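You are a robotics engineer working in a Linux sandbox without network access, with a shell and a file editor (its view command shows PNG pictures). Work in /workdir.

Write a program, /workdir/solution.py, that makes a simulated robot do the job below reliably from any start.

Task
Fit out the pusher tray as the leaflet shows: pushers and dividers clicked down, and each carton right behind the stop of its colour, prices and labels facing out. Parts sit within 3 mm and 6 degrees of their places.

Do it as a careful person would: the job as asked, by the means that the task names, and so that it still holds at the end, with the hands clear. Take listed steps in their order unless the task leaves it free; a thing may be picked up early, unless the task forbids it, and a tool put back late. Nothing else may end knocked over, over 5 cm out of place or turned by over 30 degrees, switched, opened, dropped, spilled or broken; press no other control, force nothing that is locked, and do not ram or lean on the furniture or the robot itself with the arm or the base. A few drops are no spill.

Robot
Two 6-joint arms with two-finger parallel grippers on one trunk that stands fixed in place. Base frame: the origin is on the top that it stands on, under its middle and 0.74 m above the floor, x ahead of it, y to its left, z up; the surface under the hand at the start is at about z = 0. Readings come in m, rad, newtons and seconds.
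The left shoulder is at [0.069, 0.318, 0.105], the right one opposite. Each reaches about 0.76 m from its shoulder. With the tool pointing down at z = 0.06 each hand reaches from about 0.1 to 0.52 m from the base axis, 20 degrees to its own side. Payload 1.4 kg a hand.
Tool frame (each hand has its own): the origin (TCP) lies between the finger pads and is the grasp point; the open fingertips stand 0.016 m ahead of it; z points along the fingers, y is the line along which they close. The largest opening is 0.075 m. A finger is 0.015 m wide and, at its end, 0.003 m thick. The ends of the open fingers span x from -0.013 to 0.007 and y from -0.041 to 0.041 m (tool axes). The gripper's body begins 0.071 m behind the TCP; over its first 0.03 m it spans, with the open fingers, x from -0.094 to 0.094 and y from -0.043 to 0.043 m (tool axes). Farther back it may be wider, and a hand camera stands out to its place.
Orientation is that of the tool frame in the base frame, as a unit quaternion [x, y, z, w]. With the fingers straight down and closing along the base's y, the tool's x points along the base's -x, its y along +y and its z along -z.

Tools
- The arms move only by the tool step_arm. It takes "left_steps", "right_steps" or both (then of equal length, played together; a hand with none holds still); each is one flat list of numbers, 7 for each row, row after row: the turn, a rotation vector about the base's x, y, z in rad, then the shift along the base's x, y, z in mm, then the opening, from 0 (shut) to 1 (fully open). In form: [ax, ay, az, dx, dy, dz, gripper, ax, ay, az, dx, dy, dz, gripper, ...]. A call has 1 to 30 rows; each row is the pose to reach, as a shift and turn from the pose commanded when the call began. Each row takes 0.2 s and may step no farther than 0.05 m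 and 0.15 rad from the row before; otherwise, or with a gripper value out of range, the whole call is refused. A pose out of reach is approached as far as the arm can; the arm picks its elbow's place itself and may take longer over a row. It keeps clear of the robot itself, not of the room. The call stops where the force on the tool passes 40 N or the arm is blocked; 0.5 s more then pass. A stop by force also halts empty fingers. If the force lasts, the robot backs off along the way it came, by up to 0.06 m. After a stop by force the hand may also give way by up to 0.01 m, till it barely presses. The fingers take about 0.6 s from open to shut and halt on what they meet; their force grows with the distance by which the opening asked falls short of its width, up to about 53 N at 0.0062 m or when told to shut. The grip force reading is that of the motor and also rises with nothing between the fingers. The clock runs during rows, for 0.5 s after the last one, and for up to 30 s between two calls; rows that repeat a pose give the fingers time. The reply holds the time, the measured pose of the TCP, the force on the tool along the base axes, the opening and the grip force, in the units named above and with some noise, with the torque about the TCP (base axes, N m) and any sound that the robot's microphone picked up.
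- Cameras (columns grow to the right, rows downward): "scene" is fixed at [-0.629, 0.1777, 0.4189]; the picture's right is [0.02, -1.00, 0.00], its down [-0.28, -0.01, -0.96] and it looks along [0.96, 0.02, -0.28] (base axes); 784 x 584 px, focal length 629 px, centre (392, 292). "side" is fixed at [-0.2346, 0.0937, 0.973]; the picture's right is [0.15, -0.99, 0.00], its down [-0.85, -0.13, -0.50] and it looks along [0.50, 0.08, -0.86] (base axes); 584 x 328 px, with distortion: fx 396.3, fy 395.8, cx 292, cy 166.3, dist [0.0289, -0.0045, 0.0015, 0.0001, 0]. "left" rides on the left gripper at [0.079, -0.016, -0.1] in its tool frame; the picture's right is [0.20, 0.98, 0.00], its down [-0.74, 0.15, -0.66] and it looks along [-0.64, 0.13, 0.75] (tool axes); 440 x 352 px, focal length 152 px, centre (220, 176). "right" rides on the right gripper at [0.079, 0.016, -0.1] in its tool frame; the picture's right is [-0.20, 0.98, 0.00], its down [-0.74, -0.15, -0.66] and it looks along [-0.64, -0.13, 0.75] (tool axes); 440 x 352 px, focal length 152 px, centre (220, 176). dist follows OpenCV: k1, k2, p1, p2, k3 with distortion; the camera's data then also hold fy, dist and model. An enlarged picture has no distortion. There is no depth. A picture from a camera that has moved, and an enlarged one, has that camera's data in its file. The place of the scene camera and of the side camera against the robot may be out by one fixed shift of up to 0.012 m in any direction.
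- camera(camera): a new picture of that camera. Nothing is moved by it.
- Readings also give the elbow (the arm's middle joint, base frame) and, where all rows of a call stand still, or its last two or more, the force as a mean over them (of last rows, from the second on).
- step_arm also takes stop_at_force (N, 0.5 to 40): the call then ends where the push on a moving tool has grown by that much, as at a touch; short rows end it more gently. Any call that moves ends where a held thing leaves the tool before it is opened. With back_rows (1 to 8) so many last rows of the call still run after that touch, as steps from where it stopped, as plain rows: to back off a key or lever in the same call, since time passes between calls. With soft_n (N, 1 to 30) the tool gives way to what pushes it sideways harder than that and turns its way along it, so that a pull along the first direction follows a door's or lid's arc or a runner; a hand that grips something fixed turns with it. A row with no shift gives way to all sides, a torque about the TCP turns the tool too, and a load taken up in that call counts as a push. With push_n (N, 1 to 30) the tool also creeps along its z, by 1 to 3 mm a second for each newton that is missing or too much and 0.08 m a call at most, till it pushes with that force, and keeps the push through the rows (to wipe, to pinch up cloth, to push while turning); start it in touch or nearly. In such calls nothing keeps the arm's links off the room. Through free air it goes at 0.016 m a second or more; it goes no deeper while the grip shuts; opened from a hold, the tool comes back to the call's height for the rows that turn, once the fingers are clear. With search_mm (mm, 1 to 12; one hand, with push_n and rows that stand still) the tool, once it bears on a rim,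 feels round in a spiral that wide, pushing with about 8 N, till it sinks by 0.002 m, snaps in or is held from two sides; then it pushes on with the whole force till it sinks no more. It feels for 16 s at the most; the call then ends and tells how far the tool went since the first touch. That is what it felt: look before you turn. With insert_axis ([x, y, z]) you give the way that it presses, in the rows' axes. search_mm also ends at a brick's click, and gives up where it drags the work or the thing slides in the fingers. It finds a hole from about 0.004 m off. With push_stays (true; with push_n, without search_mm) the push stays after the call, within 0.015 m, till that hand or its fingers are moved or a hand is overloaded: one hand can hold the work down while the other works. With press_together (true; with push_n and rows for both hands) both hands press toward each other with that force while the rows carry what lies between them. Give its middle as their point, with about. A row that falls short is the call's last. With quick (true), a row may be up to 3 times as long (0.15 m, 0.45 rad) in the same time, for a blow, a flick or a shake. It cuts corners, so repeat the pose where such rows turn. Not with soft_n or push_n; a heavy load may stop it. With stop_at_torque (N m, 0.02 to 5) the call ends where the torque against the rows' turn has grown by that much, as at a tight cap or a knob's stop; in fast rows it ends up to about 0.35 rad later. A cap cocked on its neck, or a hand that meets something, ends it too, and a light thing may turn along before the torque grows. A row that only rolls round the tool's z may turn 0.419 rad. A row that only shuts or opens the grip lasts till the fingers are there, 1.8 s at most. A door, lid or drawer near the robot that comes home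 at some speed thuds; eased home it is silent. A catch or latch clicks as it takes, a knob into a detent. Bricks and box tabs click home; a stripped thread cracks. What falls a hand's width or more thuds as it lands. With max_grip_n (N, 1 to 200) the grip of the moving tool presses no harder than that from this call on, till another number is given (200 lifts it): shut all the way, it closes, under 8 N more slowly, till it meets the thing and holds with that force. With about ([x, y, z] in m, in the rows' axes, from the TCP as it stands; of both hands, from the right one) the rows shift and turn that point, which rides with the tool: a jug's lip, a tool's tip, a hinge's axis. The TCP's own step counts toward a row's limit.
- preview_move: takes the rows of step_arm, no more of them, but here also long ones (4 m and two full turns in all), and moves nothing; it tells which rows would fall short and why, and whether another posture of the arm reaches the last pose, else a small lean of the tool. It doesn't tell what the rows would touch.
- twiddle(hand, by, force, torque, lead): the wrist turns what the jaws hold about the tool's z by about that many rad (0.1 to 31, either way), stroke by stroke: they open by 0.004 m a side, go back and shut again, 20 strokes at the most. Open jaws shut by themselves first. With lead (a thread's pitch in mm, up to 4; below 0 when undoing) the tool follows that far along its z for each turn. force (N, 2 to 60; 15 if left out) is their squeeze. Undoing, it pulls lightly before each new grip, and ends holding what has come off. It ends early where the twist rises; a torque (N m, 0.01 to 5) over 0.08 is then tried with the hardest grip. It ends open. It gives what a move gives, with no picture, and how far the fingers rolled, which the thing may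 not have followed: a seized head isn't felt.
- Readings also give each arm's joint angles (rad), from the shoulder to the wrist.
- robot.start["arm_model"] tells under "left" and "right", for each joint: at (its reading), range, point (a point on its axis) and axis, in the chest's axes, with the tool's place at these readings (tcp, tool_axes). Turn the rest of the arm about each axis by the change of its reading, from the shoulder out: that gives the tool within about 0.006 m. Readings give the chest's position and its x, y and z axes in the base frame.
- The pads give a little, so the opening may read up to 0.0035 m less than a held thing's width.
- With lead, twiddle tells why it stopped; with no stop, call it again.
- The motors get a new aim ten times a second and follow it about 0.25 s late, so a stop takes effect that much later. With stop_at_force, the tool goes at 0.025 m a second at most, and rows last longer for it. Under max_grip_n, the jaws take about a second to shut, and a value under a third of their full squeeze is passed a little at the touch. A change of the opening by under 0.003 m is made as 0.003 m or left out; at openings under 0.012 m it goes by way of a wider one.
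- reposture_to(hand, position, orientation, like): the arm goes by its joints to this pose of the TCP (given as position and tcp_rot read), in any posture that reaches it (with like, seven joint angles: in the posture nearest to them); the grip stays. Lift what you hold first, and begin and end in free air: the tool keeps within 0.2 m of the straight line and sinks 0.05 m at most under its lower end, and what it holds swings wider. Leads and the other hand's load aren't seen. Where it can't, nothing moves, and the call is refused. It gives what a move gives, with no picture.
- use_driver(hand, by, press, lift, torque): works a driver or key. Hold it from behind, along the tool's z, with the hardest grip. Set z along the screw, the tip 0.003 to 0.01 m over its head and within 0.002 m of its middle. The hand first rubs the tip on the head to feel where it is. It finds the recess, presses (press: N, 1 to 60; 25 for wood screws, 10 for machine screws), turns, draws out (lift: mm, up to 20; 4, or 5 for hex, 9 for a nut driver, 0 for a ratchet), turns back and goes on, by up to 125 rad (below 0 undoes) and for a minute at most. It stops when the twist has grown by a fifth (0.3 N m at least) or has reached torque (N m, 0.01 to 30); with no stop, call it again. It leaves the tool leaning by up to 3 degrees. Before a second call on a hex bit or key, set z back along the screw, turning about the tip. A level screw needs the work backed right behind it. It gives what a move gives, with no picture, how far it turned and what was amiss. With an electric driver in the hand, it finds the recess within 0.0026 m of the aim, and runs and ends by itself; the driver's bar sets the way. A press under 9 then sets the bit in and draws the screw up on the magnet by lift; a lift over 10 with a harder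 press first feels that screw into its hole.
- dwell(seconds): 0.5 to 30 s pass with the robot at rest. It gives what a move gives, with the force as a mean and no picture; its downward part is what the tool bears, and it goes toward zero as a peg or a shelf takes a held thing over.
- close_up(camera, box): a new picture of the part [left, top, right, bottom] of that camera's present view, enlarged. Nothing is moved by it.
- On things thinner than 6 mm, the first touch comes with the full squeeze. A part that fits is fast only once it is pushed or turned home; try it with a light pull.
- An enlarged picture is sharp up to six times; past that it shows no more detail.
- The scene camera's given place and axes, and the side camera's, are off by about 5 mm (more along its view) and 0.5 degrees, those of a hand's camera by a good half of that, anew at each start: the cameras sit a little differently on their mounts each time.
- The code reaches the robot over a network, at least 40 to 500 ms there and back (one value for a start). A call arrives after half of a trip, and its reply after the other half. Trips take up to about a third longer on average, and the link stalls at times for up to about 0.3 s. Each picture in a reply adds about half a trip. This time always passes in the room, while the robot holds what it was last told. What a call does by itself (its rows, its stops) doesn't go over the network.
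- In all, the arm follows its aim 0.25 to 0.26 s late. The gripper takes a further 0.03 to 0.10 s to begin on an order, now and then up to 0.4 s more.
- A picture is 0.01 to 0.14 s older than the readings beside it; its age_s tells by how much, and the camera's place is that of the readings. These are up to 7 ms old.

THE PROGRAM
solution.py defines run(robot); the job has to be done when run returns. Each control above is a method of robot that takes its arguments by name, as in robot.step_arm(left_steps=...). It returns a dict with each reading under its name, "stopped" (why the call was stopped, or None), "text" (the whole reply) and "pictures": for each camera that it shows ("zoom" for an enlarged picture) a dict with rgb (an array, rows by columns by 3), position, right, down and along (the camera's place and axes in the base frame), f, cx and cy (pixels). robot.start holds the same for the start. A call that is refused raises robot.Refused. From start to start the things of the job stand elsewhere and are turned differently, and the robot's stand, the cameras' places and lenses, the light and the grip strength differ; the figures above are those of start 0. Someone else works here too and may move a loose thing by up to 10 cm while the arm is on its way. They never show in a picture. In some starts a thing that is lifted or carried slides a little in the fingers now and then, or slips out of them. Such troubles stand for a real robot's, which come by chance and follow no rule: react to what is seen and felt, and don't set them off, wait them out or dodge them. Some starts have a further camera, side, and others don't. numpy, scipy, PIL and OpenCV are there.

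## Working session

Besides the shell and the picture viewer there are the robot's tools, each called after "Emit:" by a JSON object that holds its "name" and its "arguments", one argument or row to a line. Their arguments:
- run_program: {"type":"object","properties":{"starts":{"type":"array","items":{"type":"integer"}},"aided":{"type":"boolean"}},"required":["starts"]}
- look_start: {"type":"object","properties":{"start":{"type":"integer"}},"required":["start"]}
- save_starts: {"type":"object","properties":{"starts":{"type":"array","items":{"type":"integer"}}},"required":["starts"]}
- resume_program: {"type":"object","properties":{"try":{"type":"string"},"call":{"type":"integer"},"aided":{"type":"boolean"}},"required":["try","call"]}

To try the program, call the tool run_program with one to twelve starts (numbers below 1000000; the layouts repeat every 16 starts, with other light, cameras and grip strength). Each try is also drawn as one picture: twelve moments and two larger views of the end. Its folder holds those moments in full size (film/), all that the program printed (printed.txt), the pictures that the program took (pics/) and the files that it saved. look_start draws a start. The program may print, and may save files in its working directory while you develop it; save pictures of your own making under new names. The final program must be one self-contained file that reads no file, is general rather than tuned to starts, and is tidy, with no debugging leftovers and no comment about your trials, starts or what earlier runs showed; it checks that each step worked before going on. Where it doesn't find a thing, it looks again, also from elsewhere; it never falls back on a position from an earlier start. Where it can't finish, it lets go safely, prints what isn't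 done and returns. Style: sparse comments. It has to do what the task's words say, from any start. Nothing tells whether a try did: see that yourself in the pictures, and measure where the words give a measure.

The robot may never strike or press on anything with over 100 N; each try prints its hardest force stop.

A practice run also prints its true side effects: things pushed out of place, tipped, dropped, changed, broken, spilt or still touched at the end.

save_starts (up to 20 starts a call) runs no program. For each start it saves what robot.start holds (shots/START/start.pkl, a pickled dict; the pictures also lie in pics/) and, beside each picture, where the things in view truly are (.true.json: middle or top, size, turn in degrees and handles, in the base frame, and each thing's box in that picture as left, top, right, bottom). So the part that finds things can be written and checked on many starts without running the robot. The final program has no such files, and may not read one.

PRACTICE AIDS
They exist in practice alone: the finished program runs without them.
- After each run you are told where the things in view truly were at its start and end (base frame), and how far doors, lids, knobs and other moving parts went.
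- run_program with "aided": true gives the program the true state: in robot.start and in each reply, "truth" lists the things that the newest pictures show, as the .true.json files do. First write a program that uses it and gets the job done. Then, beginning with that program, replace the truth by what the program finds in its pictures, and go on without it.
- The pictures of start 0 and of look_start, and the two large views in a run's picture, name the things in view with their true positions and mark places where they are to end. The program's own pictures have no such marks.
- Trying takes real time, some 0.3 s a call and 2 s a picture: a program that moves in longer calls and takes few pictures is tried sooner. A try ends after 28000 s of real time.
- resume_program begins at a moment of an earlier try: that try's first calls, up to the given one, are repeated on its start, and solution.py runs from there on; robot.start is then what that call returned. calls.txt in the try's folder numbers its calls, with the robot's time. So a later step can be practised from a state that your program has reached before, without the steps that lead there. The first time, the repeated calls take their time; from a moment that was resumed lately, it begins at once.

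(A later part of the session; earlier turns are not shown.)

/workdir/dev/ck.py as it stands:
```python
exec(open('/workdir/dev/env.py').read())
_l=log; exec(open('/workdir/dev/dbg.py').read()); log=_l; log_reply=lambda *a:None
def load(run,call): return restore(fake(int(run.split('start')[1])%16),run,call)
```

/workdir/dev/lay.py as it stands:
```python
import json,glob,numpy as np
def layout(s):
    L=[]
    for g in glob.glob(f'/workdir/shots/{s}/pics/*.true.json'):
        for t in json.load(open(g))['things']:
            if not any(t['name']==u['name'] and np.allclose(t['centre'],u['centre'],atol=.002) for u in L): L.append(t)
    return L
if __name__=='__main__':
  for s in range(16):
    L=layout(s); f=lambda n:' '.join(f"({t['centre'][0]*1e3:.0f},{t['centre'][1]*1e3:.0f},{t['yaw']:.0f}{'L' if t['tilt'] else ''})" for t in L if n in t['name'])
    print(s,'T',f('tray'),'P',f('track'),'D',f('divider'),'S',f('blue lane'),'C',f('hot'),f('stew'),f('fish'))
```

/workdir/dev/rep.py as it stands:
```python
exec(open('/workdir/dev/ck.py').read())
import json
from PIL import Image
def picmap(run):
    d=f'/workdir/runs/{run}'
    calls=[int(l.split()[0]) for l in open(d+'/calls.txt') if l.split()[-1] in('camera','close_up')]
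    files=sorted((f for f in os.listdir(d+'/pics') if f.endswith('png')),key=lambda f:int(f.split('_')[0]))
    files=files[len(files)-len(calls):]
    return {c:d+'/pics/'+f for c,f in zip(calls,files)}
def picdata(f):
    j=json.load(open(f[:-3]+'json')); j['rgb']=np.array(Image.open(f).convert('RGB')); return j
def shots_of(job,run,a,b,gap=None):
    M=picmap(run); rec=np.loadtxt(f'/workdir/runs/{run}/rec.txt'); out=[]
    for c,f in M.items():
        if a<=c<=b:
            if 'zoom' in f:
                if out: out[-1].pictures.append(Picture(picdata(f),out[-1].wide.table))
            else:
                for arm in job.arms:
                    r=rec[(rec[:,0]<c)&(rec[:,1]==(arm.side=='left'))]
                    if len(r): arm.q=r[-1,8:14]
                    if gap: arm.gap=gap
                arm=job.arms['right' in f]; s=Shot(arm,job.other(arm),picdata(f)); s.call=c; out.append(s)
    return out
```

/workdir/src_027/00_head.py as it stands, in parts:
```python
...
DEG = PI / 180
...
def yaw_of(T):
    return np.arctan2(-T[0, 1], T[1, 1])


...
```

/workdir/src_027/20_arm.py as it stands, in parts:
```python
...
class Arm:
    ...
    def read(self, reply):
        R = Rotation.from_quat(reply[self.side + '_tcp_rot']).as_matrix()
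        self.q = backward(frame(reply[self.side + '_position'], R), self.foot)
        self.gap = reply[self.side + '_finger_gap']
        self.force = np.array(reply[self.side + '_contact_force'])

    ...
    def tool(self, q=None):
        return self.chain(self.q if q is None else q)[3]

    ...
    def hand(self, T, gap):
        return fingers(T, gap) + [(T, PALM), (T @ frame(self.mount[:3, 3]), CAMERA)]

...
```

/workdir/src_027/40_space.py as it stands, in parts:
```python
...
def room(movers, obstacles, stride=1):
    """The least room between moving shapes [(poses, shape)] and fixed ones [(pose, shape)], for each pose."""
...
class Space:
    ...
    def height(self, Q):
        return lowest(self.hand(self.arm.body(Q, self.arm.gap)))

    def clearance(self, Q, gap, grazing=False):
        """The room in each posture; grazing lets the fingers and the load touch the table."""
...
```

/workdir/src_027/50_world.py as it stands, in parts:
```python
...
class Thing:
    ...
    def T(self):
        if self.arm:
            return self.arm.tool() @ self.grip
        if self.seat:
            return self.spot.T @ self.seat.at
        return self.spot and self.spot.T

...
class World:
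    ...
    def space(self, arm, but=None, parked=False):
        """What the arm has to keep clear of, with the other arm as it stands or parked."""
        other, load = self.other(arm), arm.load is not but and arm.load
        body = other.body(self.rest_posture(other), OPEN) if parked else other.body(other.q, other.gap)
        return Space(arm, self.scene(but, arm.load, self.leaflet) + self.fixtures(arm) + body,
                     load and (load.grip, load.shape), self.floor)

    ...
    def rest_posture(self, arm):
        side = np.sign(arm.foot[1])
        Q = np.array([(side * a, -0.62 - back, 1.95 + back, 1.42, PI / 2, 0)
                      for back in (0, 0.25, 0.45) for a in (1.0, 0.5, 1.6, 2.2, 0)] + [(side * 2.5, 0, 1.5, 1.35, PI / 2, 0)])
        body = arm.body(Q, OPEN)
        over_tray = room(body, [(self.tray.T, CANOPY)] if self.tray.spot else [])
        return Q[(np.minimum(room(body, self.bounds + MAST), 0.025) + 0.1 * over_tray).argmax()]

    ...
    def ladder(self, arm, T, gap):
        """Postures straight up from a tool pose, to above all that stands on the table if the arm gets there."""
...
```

```bash
cd /workdir; cat dev/env.py; cat > dev/t60.py <<'E'
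exec(open('/workdir/dev/rep.py').read())
import sys
job=load(sys.argv[1],int(sys.argv[2]))
for t in job.things: print(t.name, None if t.T is None else (t.T[:3,3]*1e3, round(yaw_of(t.T)/DEG), t.T[2,:3]), t.arm and t.arm.side, bool(t.seat))
for arm in job.arms:
    print(arm.side,'q',arm.q/DEG,'aim',arm.aim/DEG,'tool',arm.tool()[:3,3]*1e3, 'rest', job.rest_posture(arm)/DEG)
    sp=job.space(arm); print(' clear',sp.clearance(np.array([arm.aim,job.rest_posture(arm)]),arm.gap)*1e3,'height',sp.height(np.array([arm.aim]))*1e3, 'ladder', len(job.ladder(arm,arm.tool(arm.aim),arm.gap)))
    body=arm.body(arm.aim[None],arm.gap); hand=sp.hand(body)
    for k,p in enumerate(hand+body[4:]):
        r=[(round(float(room([p],[o])[0]*1e3),1),i) for i,o in enumerate(sp.obstacles)]
        r=[(a,(sp.obstacles[i][0][:3,3]*1e3).round()) for a,i in r if a<29]
        if r: print('  piece',k,r)
E
python3 dev/t60.py 027_start58 360; python3 dev/t60.py 027_start53 2251
```

```text
import glob,os,sys,types
exec(''.join(open(f).read() for f in sorted(glob.glob('/workdir/src/*.py'))))
exec(open('/workdir/dev/util.py').read()); exec(open('/workdir/dev/lay.py').read().split("if __name__")[0])
U=np.array([1e3]*3+[1/DEG]*3)
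def log(*a): print(*a)
def log_reply(*a): pass
def fake(s):
    r=types.SimpleNamespace(); r.start=pickle.load(open(f'/workdir/shots/{s}/start.pkl','rb')); return r
def wire(im,pic,C,scene,k=1,col=(255,0,255)):
    for T,sh in scene:
        M=inv(C)@T
        for e in sh.edges:
            X=place(M,e[:6].reshape(2,3))
            if (X[:,2]>.02).all():
                a,b=np.round((pic.pixel(X)*k-.5)*8).astype(int); cv2.line(im,tuple(a),tuple(b),col,1,cv2.LINE_AA,3)
    return im
def tpose(t):
    T=flat(*t['centre'][:2],t['yaw']*DEG,t['foot_top_z'][0])
    return T@shift(y=.004) if 'tray' in t['name'] else T
RUNS={int(d.split('start')[1]):d for d in sorted(glob.glob('/workdir/runs/01[56]_start*'))}
def shape_of(n):
    for k,s in(('tray',TRAY),('track',PUSHER),('divider',DIVIDER),('red lane',STOPS['red']),('green lane',STOPS['green']),('blue lane',STOPS['blue']),('hot',CARTONS['red']),('stew',CARTONS['green']),('fish',CARTONS['blue'])):
        if k in n: return s
def world(s,trim=True):
    D=pickle.load(open(RUNS[s]+'/data.pkl','rb')); r=fake(s%16); w=World(r); side={a.side:a for a in w.arms}
    for a,t in zip(w.arms,D['trim']):
        a.trim=t*trim; a.mount=None
    for d in D['shots']:
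        (k,q,g),(k2,q2,g2)=d['postures']; a,b=side[k],side[k2]
        a.mount=inv(frame(a.foot)@forward(q)[3])@camera_pose(d['raw'][0])
    for d in D['shots']:
        (k,q,g),(k2,q2,g2)=d['postures']; a,b=side[k],side[k2]; a.q,a.gap,b.q,b.gap=q,g,q2,g2
        sh=Shot(a,b,d['raw'][0]); sh.pictures+=[Picture(z,sh.wide.table) for z in d['raw'][1:]]; w.shots.append(sh)
    L=layout(s%16); w.trayT=D['tray']; w.fix=D['tray']@inv(tpose(next(t for t in L if 'tray' in t['name'])))
    w.truth=[(t['name'],w.fix@tpose(t),shape_of(t['name']),t['tilt']) for t in L if shape_of(t['name'])]
    w.truth.append(('holder',next(T for n,T,_,_ in w.truth if 'blue lane' in n)@shift(z=-.012),HOLDER,0))
    return w
tray (array([244.3, 117.4,   0. ]), -136, array([0., 0., 1.])) None False
leaflet (array([495.5, -27.4,   0. ]), -131, array([0., 0., 1.])) None False
stop holder (array([395.8, 378.1,   0. ]), 55, array([0., 0., 1.])) None False
red carton (array([-113.9,   -9.2,   -0. ]), -121, array([0., 0., 1.])) None False
green carton (array([ 29.5, 137.1,   0. ]), -62, array([0., 0., 1.])) None False
blue carton (array([  12. , -122.7,    0. ]), -140, array([0., 0., 1.])) None False
red stop (array([350.8, 313.6,  12. ]), 55, array([0., 0., 1.])) None False
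green stop (array([438.1, 441.8,  12. ]), -125, array([0., 0., 1.])) None False
blue stop (array([395.2, 377.8,  12. ]), -124, array([0., 0., 1.])) None False
pusher (array([137.1, -20.7,   0. ]), 50, array([0., 0., 1.])) None False
pusher (array([290.8, 161.9,  12.3]), -136, array([0., 0., 1.])) None True
pusher (array([-169.7, -110.5,  102.1]), -109, array([ 0., -0.,  1.])) right False
divider (array([543.6, 306. ,   0. ]), 30, array([0., 0., 1.])) None False
divider (array([358.7, 195.8,   0. ]), 45, array([0., 0., 1.])) None False
divider (array([472.7, 233.4,   0. ]), -135, array([0., 0., 1.])) None False
divider (array([445.8, 212.8,   0. ]), 46, array([0., 0., 1.])) None False
left q [143.2   0.9  87.   79.   90.8  -0.7] aim [143.2   0.   85.9  77.3  90.    0. ] tool [-164.   475.4  191.8] rest [143.2   0.   85.9  77.3  90.    0. ]
 clear [23. 23.] height [184.1] ladder 1
right q [129.1 -24.9 123.1  55.5  74.3 -24.7] aim [129.3 -25.1 121.9  56.8  74.6 -24.4] tool [-104.6 -132.4  130.3] rest [-57.3 -35.5 111.7  81.4  90.    0. ]
 clear [ 13.6 -35.4] height [107.1] ladder 3
  piece 7 [(18.6, array([ 0.,  0., 90.]))]
tray (array([267.6, 250. ,   0. ]), -97, array([0., 0., 1.])) None False
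leaflet (array([574.4, 221.5,   0. ]), -90, array([0., 0., 1.])) None False
stop holder (array([193.9, 521.1,   0. ]), 106, array([0., 0., 1.])) None False
red carton (array([180.2,   8.6,  15. ]), -44, array([-0.,  1.,  0.])) None False
green carton (array([ 81.5, 162.9,   0. ]), -21, array([0., 0., 1.])) None False
blue carton (array([111.1,   8.3,  96. ]), 86, array([ 0.,  0., -1.])) None False
red stop (array([215.2, 446.6,  12. ]), -75, array([0., 0., 1.])) None False
green stop (array([172.5, 597.4,  12. ]), -74, array([0., 0., 1.])) None False
blue stop (array([193.9, 521.6,  12. ]), -74, array([0., 0., 1.])) None False
pusher (array([358.1,  21.4,  19.7]), -90, array([-0., -0.,  1.])) left False
pusher (array([275.5, 313.8,  12.3]), -97, array([0., 0., 1.])) None True
pusher (array([388.3,  80.6,   0. ]), -77, array([0., 0., 1.])) None False
divider (array([478.8, 541. ,   0. ]), -89, array([0., 0., 1.])) None False
divider (array([367.5, 446.1,   0. ]), -88, array([0., 0., 1.])) None False
divider (array([368.8, 400.5,   0. ]), -90, array([0., 0., 1.])) None False
divider None None False
left q [-49.1  19.2 102.6  37.   66.2 -43.6] aim [-49.3  19.  102.4  37.   66.6 -43.5] tool [353.3  21.2  36.6] rest [143.2   0.   85.9  77.3  90.    0. ]
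 clear [-31.3  23. ] height [20.5] ladder 1
  piece 0 [(18.3, array([249., 255.,   0.]))]
  piece 1 [(21.0, array([388.,  81.,   0.])), (21.2, array([249., 255.,   0.]))]
  piece 4 [(13.7, array([388.,  81.,   0.])), (-31.3, array([249., 255.,   0.]))]
right q [-53.5 -36.1 113.   79.8  91.5   3.5] aim [-57.3 -35.5 111.7  81.4  90.    0. ] tool [ 143.1 -420.6  193.3] rest [-57.3 -35.5 111.7  81.4  90.    0. ]
 clear [23. 23.] height [179.1] ladder 1
```

View /workdir/runs/027_start58/film.png

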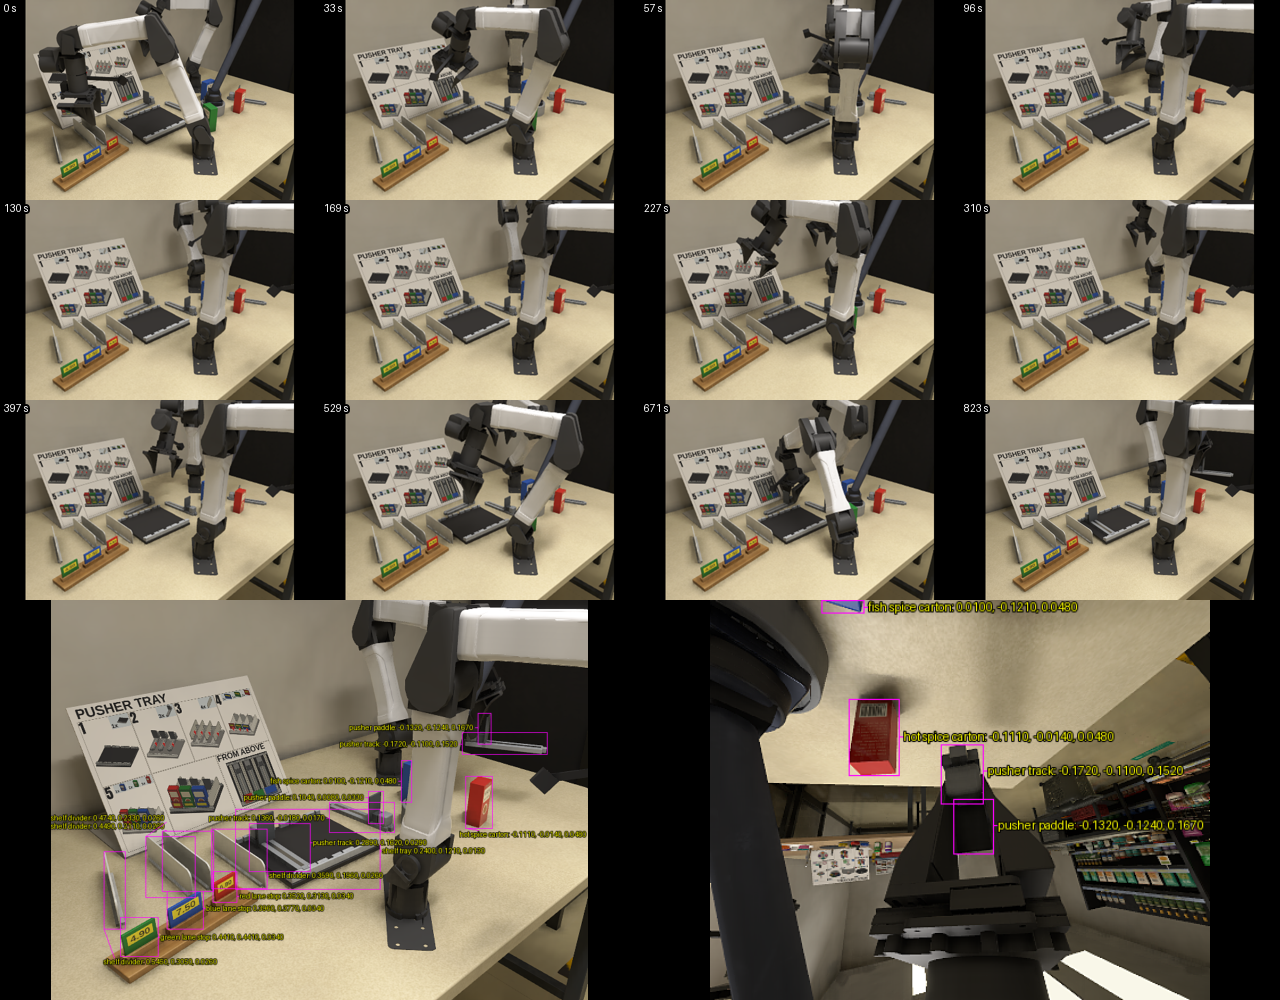

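```bash
cd /workdir; grep -v "tray \(left\|right\)\|settle\|creep\|bear\| CK" runs/027_start53/log.txt | sed -n 3,175p | cut -c1-150
```

```text
 248 c144 find 0 stop holder ('0.61', 714, array([194.5, 523.6,   0. ]), array([0., 0., 1.]))
 250 c144 find 0 red carton ('0.80', 182, array([223.7,  23.6,  -0. ]), array([0., 0., 1.]))
 255 c144 find 0 green carton ('0.61', 265, array([ 82.4, 162.8,   0. ]), array([0., 0., 1.]))
 261 c144 find 0 blue carton ('0.61', 255, array([110.8,   8. ,   0. ]), array([0., 0., 1.]))
 266 c144 find 0 red stop ('0.56', 89, array([216.5, 447.8,  12. ]), array([0., 0., 1.]))
 273 c144 find 0 green stop ('0.40', 143, array([173.7, 597.6,  12. ]), array([0., 0., 1.]))
 273 c144 find 0 blue stop ('0.69', 133, array([194.8, 522.7,  12. ]), array([0., 0., 1.]))
 283 c144 find 0 pusher ('0.67', 418, array([363.2,  13.2,   0. ]), array([0., 0., 1.]))
 290 c144 find 0 pusher ('0.70', 455, array([ 207.5, -133.5,    0. ]), array([0., 0., 1.]))
 294 c144 find 0 pusher ('0.76', 428, array([392. ,  81.3,   0. ]), array([0., 0., 1.]))
 297 c144 find 0 divider ('0.76', 330, array([480.1, 544.3,   0. ]), array([0., 0., 1.]))
 299 c144 find 0 divider ('0.67', 367, array([369.6, 448.2,   0. ]), array([0., 0., 1.]))
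 302 c144 find 0 divider ('0.27', 89, array([585. , 413.9,   0. ]), array([0., 0., 1.]))
 302 c144 find 0 divider False
 307 c144 find 1 leaflet ('0.14', 176, array([609.9, 210.7,   0. ]), array([0., 0., 1.]))
 339 c150 find 1 green stop ('0.62', 176, array([171.9, 598.7,  12. ]), array([0., 0., 1.]))
 349 c151 find 1 divider ('0.28', 132, array([604.3, 414.1,   0. ]), array([0., 0., 1.]))
 349 c151 find 1 divider False
 352 c151 find 2 leaflet ('0.14', 176, array([609.9, 210.7,   0. ]), array([0., 0., 1.]))
 357 c151 find 2 divider ('0.31', 133, array([644. , 411.4,   0. ]), array([0., 0., 1.]))
 357 c151 find 2 divider False
 361 c151 find 3 leaflet ('0.14', 176, array([609.9, 210.7,   0. ]), array([0., 0., 1.]))
 367 c151 find 3 divider ('0.31', 133, array([644. , 411.4,   0. ]), array([0., 0., 1.]))
 367 c151 find 3 divider False
 367 c151 refine stop holder [-0.1 -0.4  0.   0.   0.   0.1] 9
 367 c151 refine red carton [0.3 0.1 0.  0.  0.  0.6] 16.3
 367 c151 refine green carton [-0.2  0.4  0.   0.   0.   0. ] 7.3
 368 c151 refine blue carton [-0.7 -0.1  0.   0.   0.   0.8] 1.3
 393 c158 refine blue carton [-0.1 -0.9  0.   0.   0.  -0.1] 1.2
 404 c164 refine blue carton [-1.2 -2.1  0.   0.   0.   0.1] 2.3
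 416 c171 refine blue carton [-0.7 -2.   0.   0.   0.  -0.1] 7.1
 416 c171 refine red stop [ 0.9 -0.2  0.   0.   0.   2.1] 4.4
 416 c171 refine green stop [-0.9 -0.2  0.   0.   0.  -0. ] 12.7
 417 c171 refine blue stop [ 0.  -0.  -0.   0.   0.  -0.3] 15.1
 417 c171 refine pusher [-0.   0.3  0.   0.   0.  -0. ] 9
 417 c171 refine pusher [ 0.2  0.4  0.   0.   0.  -0.1] 9
 417 c171 refine pusher [ 0.4  0.5  0.   0.   0.  -0. ] 9
 418 c171 refine divider [ 0.1 -0.   0.   0.   0.   0.1] 9
 418 c171 refine divider [ 0.5 -0.2  0.   0.   0.  -0. ] 9
 444 c181    shut gap 8.0 [ 0.7 -0.4  0.1]
 452 c182    slid 0.0 [29.  -7.8  0. ] [ 2.5 -1.8 -0.6] [-5.1 -0.9  0.1] [-7.3  2.   0.7]
 456 c183    slid 1.5 [29.  -7.8  0. ] [ 3.  -1.9 -0.5] [-5.2 -0.8  0.1] [-8.6  1.4  0.1]
 460 c184    slid 3.0 [29.  -7.8  0. ] [ 3.4 -2.  -0.4] [-5.3 -0.8 -0. ] [-8.4  1.2  0. ]
 464 c185    slid 4.5 [29.  -7.8  0. ] [ 3.7 -2.  -0.4] [-5.2 -0.8 -0. ] [-11.2   2.6   1.1]
 468 c186    slid 6.0 [29.  -7.8  0. ] [ 4.3 -1.8 -0.3] [-5.2 -0.8 -0. ] [-10.7   1.6   1.3]
 473 c187    slid 7.5 [29.  -7.8  0. ] [ 5.2 -2.3 -0.2] [-5.  -0.8 -0. ] [-13.5   3.3   1.7]
 477 c188    slid 9.0 [29.  -7.8  0. ] [12.6 -2.5 -0.3] [-3.3 -0.6 -0.3] [-12.    2.4   1.8]
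 482 c189    slid 10.5 [29.  -7.8  0. ] [25.9 -4.9  0.2] [-0.4 -0.5 -0.3] [-12.9   3.1  -0.8]
 667 c308    review stop holder 0.55 352 0.6
 667 c308    review red carton 0.74 104 0.4
 667 c308    review green carton 0.52 119 2.0
 667 c308    review blue carton 0.64 144 2.6
 667 c308    review red stop 0.46 46 1.0
 667 c308    review green stop 0.45 76 1.4
 667 c308    review blue stop 0.72 83 0.9
 668 c308    review pusher 0.77 213 0.6
 668 c308    review pusher 0.64 250 1.0
 668 c308    review pusher 0.73 231 1.6
 668 c308    review divider 0.66 209 0.1
 668 c308    review divider 0.60 221 1.4
 671 c308 find 0 leaflet ('0.71', 277, array([574.6, 221.1,   0. ]), array([0., 0., 1.]))
 673 c308 find 0 divider ('0.27', 162, array([-106.5,  102.5,    0. ]), array([0., 0., 1.]))
 673 c308 find 0 divider False
 695 c314 find 1 divider ('0.16', 311, array([-104.7,  145.2,    0. ]), array([0., 0., 1.]))
 695 c314 find 1 divider False
 701 c314 find 2 divider ('0.78', 386, array([369.5, 401.3,   0. ]), array([0., 0., 1.]))
 718 c320 find 2 divider ('0.40', 319, array([-119.9,  161.4,    7.7]), array([ 1. ,  0. , -0.1]))
 740 c326 find 3 divider ('0.37', 263, array([-120.2,  192.7,    7.7]), array([ 1. ,  0. , -0.1]))
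 740 c326 refine leaflet [-0.4 -0.1  0.   0.   0.  -0. ] 9
 741 c326 refine divider [-0.4  0.4  0.   0.   0.  -0.1] 9
 890 c439    review stop holder 0.49 209 1.8
 890 c439    review red carton 0.73 104 0.5
 890 c439    review green carton 0.52 119 1.9
 890 c439    review blue carton 0.64 141 2.1
 891 c439    review red stop 0.45 46 0.7
 891 c439    review green stop 0.40 69 1.4
 891 c439    review blue stop 0.74 82 1.0
 891 c439    review pusher 0.75 213 0.5
 891 c439    review pusher 0.64 250 1.5
 891 c439    review pusher 0.73 227 1.4
 891 c439    review divider 0.67 212 0.4
 891 c439    review divider 0.77 208 1.3
 891 c439    review divider 0.83 240 1.4
 896 c439 find 0 divider ('0.29', 165, array([-107. ,   98.3,    0. ]), array([0., 0., 1.]))
 918 c445 find 1 divider ('0.16', 319, array([-104.3,  101.2,    0. ]), array([0., 0., 1.]))
 936 c451 find 2 divider ('0.17', 327, array([-113.1,  146.4,    0. ]), array([0., 0., 1.]))
 957 c457 find 3 divider ('0.42', 319, array([-119. ,  133.8,    7.7]), array([ 1. ,  0. , -0.1]))
1139 c571    review stop holder 0.47 211 2.2
1139 c571    review red carton 0.77 87 0.8
1139 c571    review green carton 0.51 119 2.1
1139 c571    review blue carton 0.66 146 2.0
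1139 c571    review red stop 0.43 46 1.0
1139 c571    review green stop 0.42 67 1.6
1139 c571    review blue stop 0.72 83 0.8
1139 c571    review pusher 0.76 213 0.6
1139 c571    review pusher 0.64 249 1.2
1139 c571    review pusher 0.74 230 1.6
1139 c571    review divider 0.66 212 0.5
1140 c571    review divider 0.68 192 2.2
1140 c571    review divider 0.84 265 1.5
1144 c571 find 0 divider ('0.28', 164, array([-106.6,  100.7,    0. ]), array([0., 0., 1.]))
1170 c577 find 1 divider ('0.16', 311, array([-104.4,  139.9,    0. ]), array([0., 0., 1.]))
1204 c585 find 2 divider ('0.27', 279, array([-117. ,   -6.6,    7.7]), array([ 1. ,  0. , -0.1]))
1244 c595 find 3 divider ('0.33', 228, array([-119. ,  195.2,    7.7]), array([ 1. ,  0. , -0.1]))
1245 c595 STEP pusher [ 206.6 -132.4    0. ] 1.6 l[0,63,28 w25 t15] 0
1253 c599    confirm pusher 0.78 143 [ 0.5 -2.4  4.5  1.2 -0.2 -0.1]
1253 c599    review red carton 0.00 0 0.0
1253 c599    review blue carton 0.00 0 0.0
1253 c599    review pusher 0.00 0 0.0
1266 c602 TROUBLE something is in the way of the left hand
1437 c716    review stop holder 0.55 351 1.0
1437 c716    review red carton 0.73 103 0.6
1437 c716    review green carton 0.52 116 2.1
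1437 c716    review blue carton 0.63 147 1.9
1437 c716    review red stop 0.43 46 0.9
1437 c716    review green stop 0.22 55 0.5
1437 c716    review blue stop 0.73 82 0.9
1437 c716    review pusher 0.76 212 0.4
1437 c716    review pusher 0.60 248 1.7
1437 c716    review pusher 0.74 229 1.5
1437 c716    review divider 0.65 210 0.7
1438 c716    review divider 0.70 191 2.2
1438 c716    review divider 0.83 263 1.6
1442 c716 find 0 divider ('0.29', 164, array([-107.1,   95.2,    0. ]), array([0., 0., 1.]))
1464 c722 find 1 divider ('0.17', 314, array([-105. ,   97.1,    0. ]), array([0., 0., 1.]))
1482 c728 find 2 divider ('0.19', 310, array([-115.2,  168.3,    0. ]), array([0., 0., 1.]))
1504 c734 find 3 divider ('0.41', 342, array([-120.5,  113.7,    7.7]), array([ 1. ,  0. , -0.1]))
1652 c847    review stop holder 0.51 213 1.5
1652 c847    review red carton 0.76 85 0.7
1652 c847    review green carton 0.51 119 2.0
1652 c847    review blue carton 0.64 146 1.9
1652 c847    review red stop 0.43 45 0.9
1652 c847    review green stop 0.23 55 1.0
1653 c847    review blue stop 0.75 81 0.8
1653 c847    review pusher 0.76 212 0.4
1653 c847    review pusher 0.65 251 1.3
1653 c847    review pusher 0.74 229 1.4
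1653 c847    review divider 0.65 208 0.5
1653 c847    review divider 0.71 188 2.1
1653 c847    review divider 0.83 240 1.8
1657 c847 find 0 divider ('0.30', 164, array([-106.8,   96.5,    0. ]), array([0., 0., 1.]))
1678 c853 find 1 divider ('0.17', 314, array([-105.6,  100.7,    0. ]), array([0., 0., 1.]))
1698 c859 find 2 divider ('0.34', 236, array([-120.4,   58.5,    7.7]), array([ 1. ,  0. , -0.1]))
1720 c866 find 3 divider ('0.38', 318, array([-120.8,  149. ,    7.7]), array([ 1. ,  0. , -0.1]))
1875 c979    review stop holder 0.50 215 2.0
1875 c979    review red carton 0.75 95 0.6
1876 c979    review green carton 0.52 118 1.8
1876 c979    review blue carton 0.66 145 1.7
1876 c979    review red stop 0.47 47 0.9
1876 c979    review green stop 0.23 54 0.8
1876 c979    review blue stop 0.72 81 0.9
1876 c979    review pusher 0.76 213 0.6
1876 c979    review pusher 0.65 251 1.2
1876 c979    review pusher 0.74 232 0.9
1876 c979    review divider 0.67 209 0.6
1876 c979    review divider 0.71 190 2.8
1876 c979    review divider 0.82 240 1.6
1881 c979 find 0 divider ('0.30', 163, array([-107.1,   95.1,    0. ]), array([0., 0., 1.]))
1901 c985 find 1 divider ('0.16', 314, array([-105.3,   98.9,    0. ]), array([0., 0., 1.]))
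1918 c991 find 2 divider ('0.12', 316, array([-113.4,  164.7,    0. ]), array([0., 0., 1.]))
1939 c997 find 3 divider ('0.42', 326, array([-119.4,  128.5,    7.7]), array([ 1. ,  0. , -0.1]))
1939 c997 STEP pusher [ 206.6 -132.1    0. ] 5.5 l[0,63,28 w25 t15] 0
1946 c1001    confirm pusher 0.78 138 [ 0.5 -2.1  3.4  1.2 -0.5 -0.1]
1946 c1001    review red carton 0.00 0 0.0
1946 c1001    review blue carton 0.00 0 0.0
1946 c1001    review pusher 0.00 0 0.0
1955 c1004    shut gap 25.3 [-0.4  1.6 -0.2]
1966 c1008    grip 0.64 185 [-1.5 -0.2  4.  -0.4 -0.3  0.3] gap 25.3
1966 c1008 STEP pusher held 2.3 l[0,66,30 w25 t15] 0
1976 c1012    grip 0.85 152 [ 0.7  0.4  0.5  0.1  1.3 -0.1] gap 25.3
1990 c1016    grip 0.77 184 [ 0.3 -0.2  0.6  0.1  0.3 -0.1] gap 25.3
2001 c1018    lower -0.001 [-0.2 -0.4  1.6] [-0.1 -0.3  0. ] [-1.2  0.8  1.2] set()
2020 c1029    seated? pusher 0.67 0.67 233 [ 0.2  1.   1.9 -1.1  0.2  0.1]
```

View /workdir/runs/027_start53/film.png

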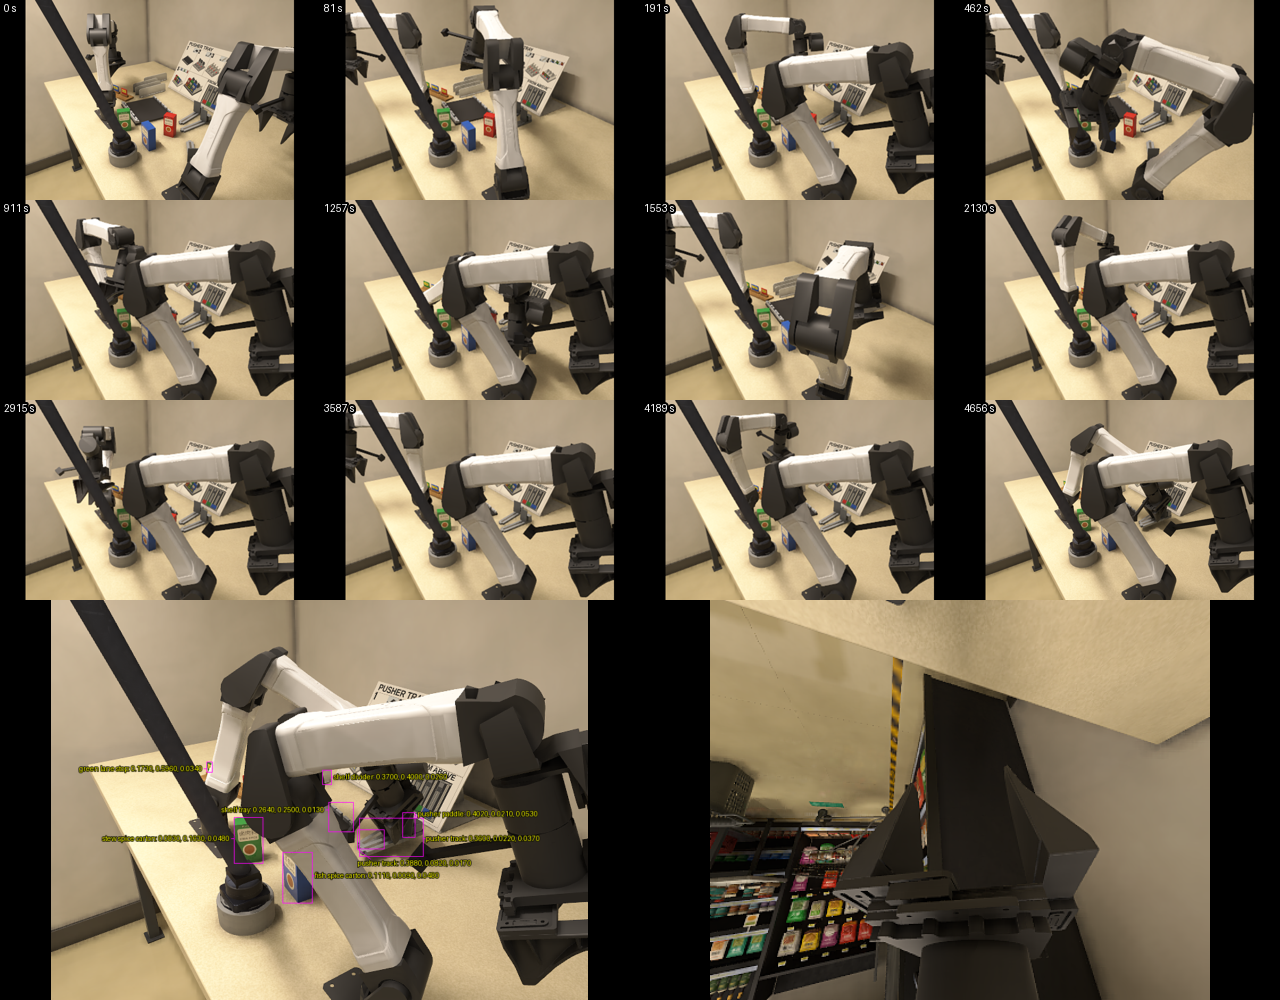

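```bash
cd /workdir; cat dev/t49.py; python3 - <<'E'
import json
L=[json.loads(l) for l in open('/workdir/runs/027_start53/truth.jsonl')]
seen={}
for c,ts in L:
    if c>150: break
    for t in ts:
        k=(t['name'],round(t['centre'][0],2),round(t['centre'][1],2)); seen.setdefault(k,[t['yaw'],[]])[1].append(c)
for k,v in sorted(seen.items()): print(k,v[0],len(v[1]), v[1] if 'divider' in k[0] else '')
E
```

```text
exec(open('/workdir/dev/rep.py').read())
import time
def log(*a): print(*a) if "stop" in str(a) else 0
for r in sys.argv[1:]:
    c=sorted(int(f[:-4]) for f in os.listdir(f'/workdir/runs/{r}/ck'))[1]
    job=load(r,c); old={t:t.T for t in job.things}
    shots=[s for s in shots_of(job,r,1,c,OPEN) if len(s.pictures)==3]
    for t in job.things[1:]: t.spot=None; t.last=None
    job.inspect=lambda *a,**k:[]; job.sightings=[s for s in job.sightings if s.spot is job.tray.spot]; t0=time.time()
    job.find(shots,job.area())
    print(r,len(shots),'%.0fs'%(time.time()-t0),[t.name if t.T is None else round(1e3*min(t.kind.distance(t.T,T) for o,T in old.items() if o.kind is t.kind and T is not None),1) for t in job.things if old[t] is not None])Traceback (most recent call last):
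  File "<stdin>", line 7, in <module>
KeyError: 'yaw'
```

```bash
cd /workdir; cat src/30_fit.py src/35_adjust.py
```

```text
# ---------------------------------------------------------------- fitting shapes to pictures

class Picture:
    """One picture, balanced so that the table has its usual colour."""

    def __init__(self, data, table):
        self.f, self.centre, self.table = data['f'], np.array([data['cx'], data['cy']]), table
        self.raw, self.size = data['rgb'], np.array(data['rgb'].shape[1::-1])

    @property
    @lru_cache(maxsize=16)
    def rgb(self):
        return cv2.GaussianBlur(self.raw * np.float32(TABLE / self.table), (0, 0), 0.7)

    @cached_property
    def stuff(self):
        stuff = classify(cv2.GaussianBlur(self.rgb, (0, 0), 0.7))
        table = np.uint8(stuff == STUFF['table'])
        return stuff * (table == cv2.erode(table, np.ones((5, 5))))

    def pixel(self, X):
        return self.centre + self.f * X[..., :2] / np.maximum(X[..., 2:], 0.005)

    def ray(self, uv):
        return unit(np.concatenate([(uv - self.centre) / self.f, np.ones(uv.shape[:-1] + (1,))], -1))

    def shows(self, X, border=3):
        uv = self.pixel(X)
        return (X[..., 2] > 0.02) & (uv > border).all(-1) & (uv < self.size - border).all(-1)

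    def sample(self, uv):
        q = (np.atleast_3d(uv) if uv.ndim == 3 else uv[:, None]).astype(np.float32) - 0.5
        out = cv2.remap(self.rgb, q[..., 0], q[..., 1], cv2.INTER_LINEAR, borderMode=cv2.BORDER_REPLICATE)
        return out if uv.ndim == 3 else out[:, 0]


STUFF = {name: k for k, name in enumerate(('other', 'table', 'grey', 'dark', 'wood', 'red', 'green', 'blue'))}


def classify(rgb):
    r, g, b = np.moveaxis(np.log(rgb + 4), -1, 0)
    light, warm, red = g - np.log(TABLE[1]), g - b, r - g
    tan = warm + 1.5 * red + 0.08 * light
    tests = {'blue': r - b < -0.15, 'green': red < -0.15, 'red': red > 0.55, 'wood': (red > 0.2) & (tan > 0.68),
             'dark': (light < -0.65) & (tan < 0.4), 'grey': tan < 0.375, 'table': (tan > 0.405) & (tan < 0.68)}
    return np.select(list(tests.values()), [STUFF[name] for name in tests]).astype(np.uint8)


def table_colour(rgb):
    c = cv2.blur(rgb, (5, 5))[::3, ::3].reshape(-1, 3) + 1.0
    warm, red = np.log(c[:, 1] / c[:, 2]), np.log(c[:, 0] / c[:, 1])
    likely = (warm > 0.12) & (warm < 0.7) & (red > -0.08) & (red < 0.33) & (c[:, 1] > 70) & (c[:, 0] < 250)
    if likely.sum() < 50:
        return np.array(TABLE, float)
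    c, warm = c[likely], warm[likely]
    keep = (c[:, 1] >= np.percentile(c[:, 1], 45))
    keep &= warm >= np.percentile(warm[keep], 40)
    return np.median(c[keep], axis=0)


def cast(scene, eye, rays):
    """Distance to the first thing along each ray, and the colour to be expected there."""
    depth = np.where(rays[:, 2] < -1e-3, -eye[2] / np.minimum(rays[:, 2], -1e-3), 9.0)
    rgb = np.tile(np.array(TABLE, float), (len(rays), 1))
    for T, shape in scene:
        to = place(T, shape.middle) - eye
        along = rays @ to
        idx = np.flatnonzero((to @ to - along ** 2 < shape.radius ** 2) & (along > -shape.radius))
        if not len(idx):
            continue
        normals = shape.planes[..., :3].transpose(1, 2, 0)
        height = (place(inv(T), eye) @ normals + shape.planes[..., 3].T).astype(np.float32)[:, None]
        slope = (rays[idx] @ T[:3, :3]).astype(np.float32) @ normals
        t = -height / np.where(slope == 0, np.float32(1e-9), slope)
        entry = np.where(slope < 0, t, -9)
        near, far = entry.max(0), np.where(slope < 0, 9, t).min(0)
        near[(near > far) | (near < 0)] = 99
        k, i = near.argmin(1), np.arange(len(idx))
        hit = near[i, k] < depth[idx]
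        k, i = k[hit], i[hit]
        upness = shape.planes[k, entry[:, i, k].argmax(0), :3] @ T[2, :3]
        depth[idx[i]] = near[i, k]
        rgb[idx[i]] = shape.rgb[k] * (0.65 + 0.35 * upness[:, None].clip(-0.3, 1))
    return depth, rgb


def outline(shape, eye, step):
    """Points on the edges that face the eye, about step rad apart, and the edges' directions."""
    e = shape.edges
    n = np.round(np.linalg.norm(unit(e[:, :3] - eye) - unit(e[:, 3:6] - eye), axis=1) / step)
    n = n.clip(3 if len(shape.solids) == 1 else 1, 80).astype(int)
    k = np.repeat(np.arange(len(e)), n)
    t = (np.arange(len(k)) - np.repeat(np.cumsum(n) - n, n) + 0.5) / n[k]
    return (k, t) + edge_points(e[k], t, eye)


def edge_points(e, t, eye):
    P = e[:, :3] + t[:, None] * (e[:, 3:6] - e[:, :3])
    view = unit(eye - P)
    a, b = (view * e[:, 6:9]).sum(1), (view * e[:, 9:12]).sum(1)
    crease = (a > 0) & (b > 0)
    wa, wb = np.where(crease, 1, np.abs(b)), np.where(crease, 1, np.abs(a))
    P = P + e[:, 12:] * unit(wa[:, None] * e[:, 6:9] + wb[:, None] * e[:, 9:12])
    return P, unit(e[:, 3:6] - e[:, :3]), (a > 0) | (b > 0), crease


class Edges:
    """The visible edge points of a shape in one picture, and where the picture has them."""

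    def __init__(self, pic, C, T, shape, others, step=7):
        self.pic, self.C = pic, C
        M = inv(C) @ T
        k, t, P, D, facing, crease = outline(shape, inv(M)[:3, 3], step / pic.f)
        keep = facing & pic.shows(place(M, P))
        k, t, P, D, crease = k[keep], t[keep], P[keep], D[keep], crease[keep]
        X, D = place(M, P), D @ M[:3, :3].T
        uv = pic.pixel(X)
        normal = unit(pic.pixel(X + 1e-4 * D) - uv)[:, ::-1] * (1, -1)
        scale = np.abs(((pic.pixel(X + 1e-4 * unit(np.cross(X, D))) - uv) * normal).sum(1)) / 1e-4
        aside = normal * np.maximum(1.2, 1.0 * MM * scale)[:, None]
        rays = pic.ray(np.vstack([uv - aside, uv + aside, uv])) @ C[:3, :3].T
        depth, rgb = cast([(T, shape)] + others, C[:3, 3], rays)
        depth, rgb = depth.reshape(3, -1), np.log(rgb + 10).reshape(3, -1, 3)
        contrast = rgb[1] - rgb[0]
        far = np.linalg.norm(X, axis=1)
        keep = (depth[2] > far - 3 * MM) & (depth.min(0) > far - 20 * MM) & (np.linalg.norm(contrast, axis=1) > 0.1)
        self.k, self.t, self.P, self.normal, self.scale = k[keep], t[keep], P[keep], normal[keep], scale[keep]
        self.contrast, self.trust = contrast[keep], np.where(crease[keep], 0.4, 1.0)

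    def search(self, T, reach):
        """Looks across each edge for the step in colour that it should make."""
        uv = self.pic.pixel(place(inv(self.C) @ T, self.P))
        width = np.maximum(1.0, reach * self.scale)
        half = int(min(2.5 * width.max(), 60)) + 3
        s = np.arange(-half, half + 1.0)
        line = uv[:, None] + s[:, None] * self.normal[:, None]
        along = (self.normal[:, ::-1] * (1, -1))[:, None]
        colour = sum(self.pic.sample(line + o * along) for o in (-2, 0, 2)) / 3 + 10
        change = colour[:, 2:] - colour[:, :-2]
        level = cv2.blur(colour, (7, 1))[:, 1:-1].mean(2)
        light = self.contrast.mean(1)[:, None]
        step = np.where(np.abs(light) > 0.3, change.mean(2) * np.sign(light), np.abs(change.mean(2)))
        hue = self.contrast - light
        vivid = np.linalg.norm(hue, axis=1)[:, None]
        tint = (np.log(colour[:, 2:] / colour[:, :-2]) * unit(hue)[:, None]).sum(2) * (vivid > 0.08)
        step = step + 1.5 * level * tint
        strength, s = step / level * np.where(vivid > 0.5, (5 * tint / vivid.clip(0.5) - 0.5).clip(0, 1), 1), s[1:-1]
        peak = np.zeros(step.shape, bool)
        peak[:, 1:-1] = (step[:, 1:-1] >= step[:, :-2]) & (step[:, 1:-1] > step[:, 2:])
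        merit = peak * strength.clip(0, 0.35) * np.exp(-0.5 * (s / width[:, None]) ** 2)
        i, j = np.arange(len(uv)), merit.argmax(1).clip(1, len(s) - 2)
        a, b, c = step[i, j - 1], step[i, j], step[i, j + 1]
        self.miss = s[j] + (0.5 * (a - c) / np.minimum(a - 2 * b + c, -1e-9)).clip(-0.5, 0.5)
        self.found = uv + self.miss[:, None] * self.normal
        self.clear = ((strength[i, j] - 0.04) / 0.12).clip(0, 1) * peak[i, j]

    def equations(self, T, reach):
        M = inv(self.C) @ T
        X, n = place(M, self.P), self.normal
        r = ((self.found - self.pic.pixel(X)) * n).sum(1)
        G = np.c_[n, -(n * X[:, :2]).sum(1) / X[:, 2]] * (self.pic.f / X[:, 2:]) @ M[:3, :3]
        J = np.c_[G, np.cross(self.P, G)]
        sd = np.maximum(np.hypot(0.4, 0.15 * MM * self.scale), 0.4 * reach * self.scale)
        w = self.trust * self.clear / sd ** 2 / (1 + (r / sd) ** 2)
        return (J * w[:, None]).T @ J, J.T @ (w * r)

    def agreement(self):
        tolerance = np.hypot(0.8, 0.35 * MM * self.scale)
        return (self.trust * self.clear * np.exp(-0.5 * (self.miss / tolerance) ** 2)).sum(), self.trust.sum()


class Fit:
    """A shape's pose fitted to views [(picture, camera pose, other things in the way)]."""

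    def __init__(self, views, shape, T, prior, reaches, step=7):
        mean, info = prior
        self.info, self.edges = np.zeros((6, 6)), []
        built = None
        for reach in np.array(reaches) * MM:
            if built is None or np.abs(place(T, shape.corners) - place(built, shape.corners)).max() > 1.5 * MM:
                built = T
                self.edges = [e for e in (Edges(pic, C, T, shape, others, step) for pic, C, others in views) if len(e.P)]
            if not self.edges:
                break
            for e in self.edges:
                e.search(T, reach)
            for _ in range(2):
                self.info, g = map(sum, zip(*(e.equations(T, reach) for e in self.edges)))
                T = T @ nudge(np.linalg.solve(0.2 * self.info + info, 0.2 * g + info @ offset(T, mean)))
        for e in self.edges:
            e.search(T, 0.7 * MM)
        self.T = T
        self.hits, self.seen = np.sum([(0, 0)] + [e.agreement() for e in self.edges], axis=0)
        self.score = self.hits / (self.seen + 5)


def belief(T, across, up, tilt, spin):
    """A prior about T with spreads in the base's axes: sideways, upward, tilting and turning."""
    R = np.kron(np.eye(2), T[:3, :3])
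    return T, R.T @ np.diag(1 / np.array([across, across, up, tilt, tilt, spin]) ** 2) @ R


# ---------------------------------------------------------------- calibrating the arms from what they see

TRIM_SPREAD = np.r_[[0.7 * DEG] * 3, [2.5 * DEG] * 3, [1 * DEG] * 4, [2 * MM] * 3, [0.3 * DEG] * 3, [15 * MM] * 3]
CAMERA_NOISE = np.diag(np.r_[[0.8 * MM] * 3, [0.17 * DEG] * 3] ** 2)
SHAPE_NOISE = np.diag(np.r_[[0.4 * MM] * 3, [0.2 * DEG] * 3] ** 2)


def twist(D):
    return np.concatenate([D[..., :3, 3], (D[..., [2, 0, 1], [1, 2, 0]] - D[..., [1, 2, 0], [2, 0, 1]]) / 2], -1)


def adjoint(T):
    A = np.kron(np.eye(2), T[:3, :3])
    A[:3, 3:] = np.cross(T[:3, 3], T[:3, :3].T).T
    return A


def effect(pose_of, trim):
    """How each entry of the trim moves a pose, in that pose's axes."""
    back = inv(pose_of(trim))
    return np.array([twist(back @ pose_of(trim + d)) for d in 1e-5 * np.eye(len(trim))]).T / 1e-5


def trim_prior(arm):
    """The readings' angles may be far off, but their position is nearly right in front of the arm."""
    J = effect(lambda trim: arm.chain(np.array([0, 0.2, 1.6, 1.3, PI / 2, 0]), trim)[3], 0 * arm.trim)[:3]
    return np.diag(TRIM_SPREAD ** -2) + J.T @ J / (5 * MM) ** 2


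class Spot:
    """Where a thing rests, until it is next moved."""

    def __init__(self, T):
        self.T = T


class Sighting:
    """A resting thing's pose as fitted to one shot."""

    def __init__(self, shot, spot, fit):
        self.arm, self.q, self.effect, self.spot = shot.arm, shot.q, shot.effect, spot
        self.M = inv(shot.C) @ fit.T
        self.A = adjoint(inv(self.M))
        self.weight = np.linalg.inv(np.linalg.inv(0.2 * fit.info + np.eye(6)) + SHAPE_NOISE
                                    + self.A @ CAMERA_NOISE @ self.A.T)


def adjust(arms, sightings, rounds=2):
    """Solves for the arms' trims and the places of the things together."""
    spots = list(dict.fromkeys(s.spot for s in sightings))
    sizes = [len(arm.trim) for arm in arms] + [3] * len(spots)
    column = dict(zip(arms + spots, np.split(np.arange(sum(sizes)), np.cumsum(sizes)[:-1])))
    prior = block_diag(*map(trim_prior, arms), np.eye(3 * len(spots)))
    for _ in range(rounds):
        H, g = prior.copy(), prior @ np.concatenate([arm.trim for arm in arms] + [np.zeros(3 * len(spots))])
        for s in sightings:
            T = s.spot.T
            r = twist(inv(T) @ s.arm.camera(s.q) @ s.M)
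            J = np.c_[s.A @ s.effect, -block_diag(T[:2, :3].T, T[2:3, :3].T)]
            W = s.weight / (1 + r @ s.weight @ r / 12)
            i = np.r_[column[s.arm], column[s.spot]]
            H[np.ix_(i, i)] += J.T @ W @ J
            g[i] += J.T @ W @ r
        d = -np.linalg.solve(H, g)
        for arm in arms:
            arm.trim = arm.trim + d[column[arm]]
        for spot in spots:
            x, y, a = d[column[spot]]
            spot.T = frame(spot.T[:3, 3] + (x, y, 0), rotm((0, 0, a)) @ spot.T[:3, :3])
```

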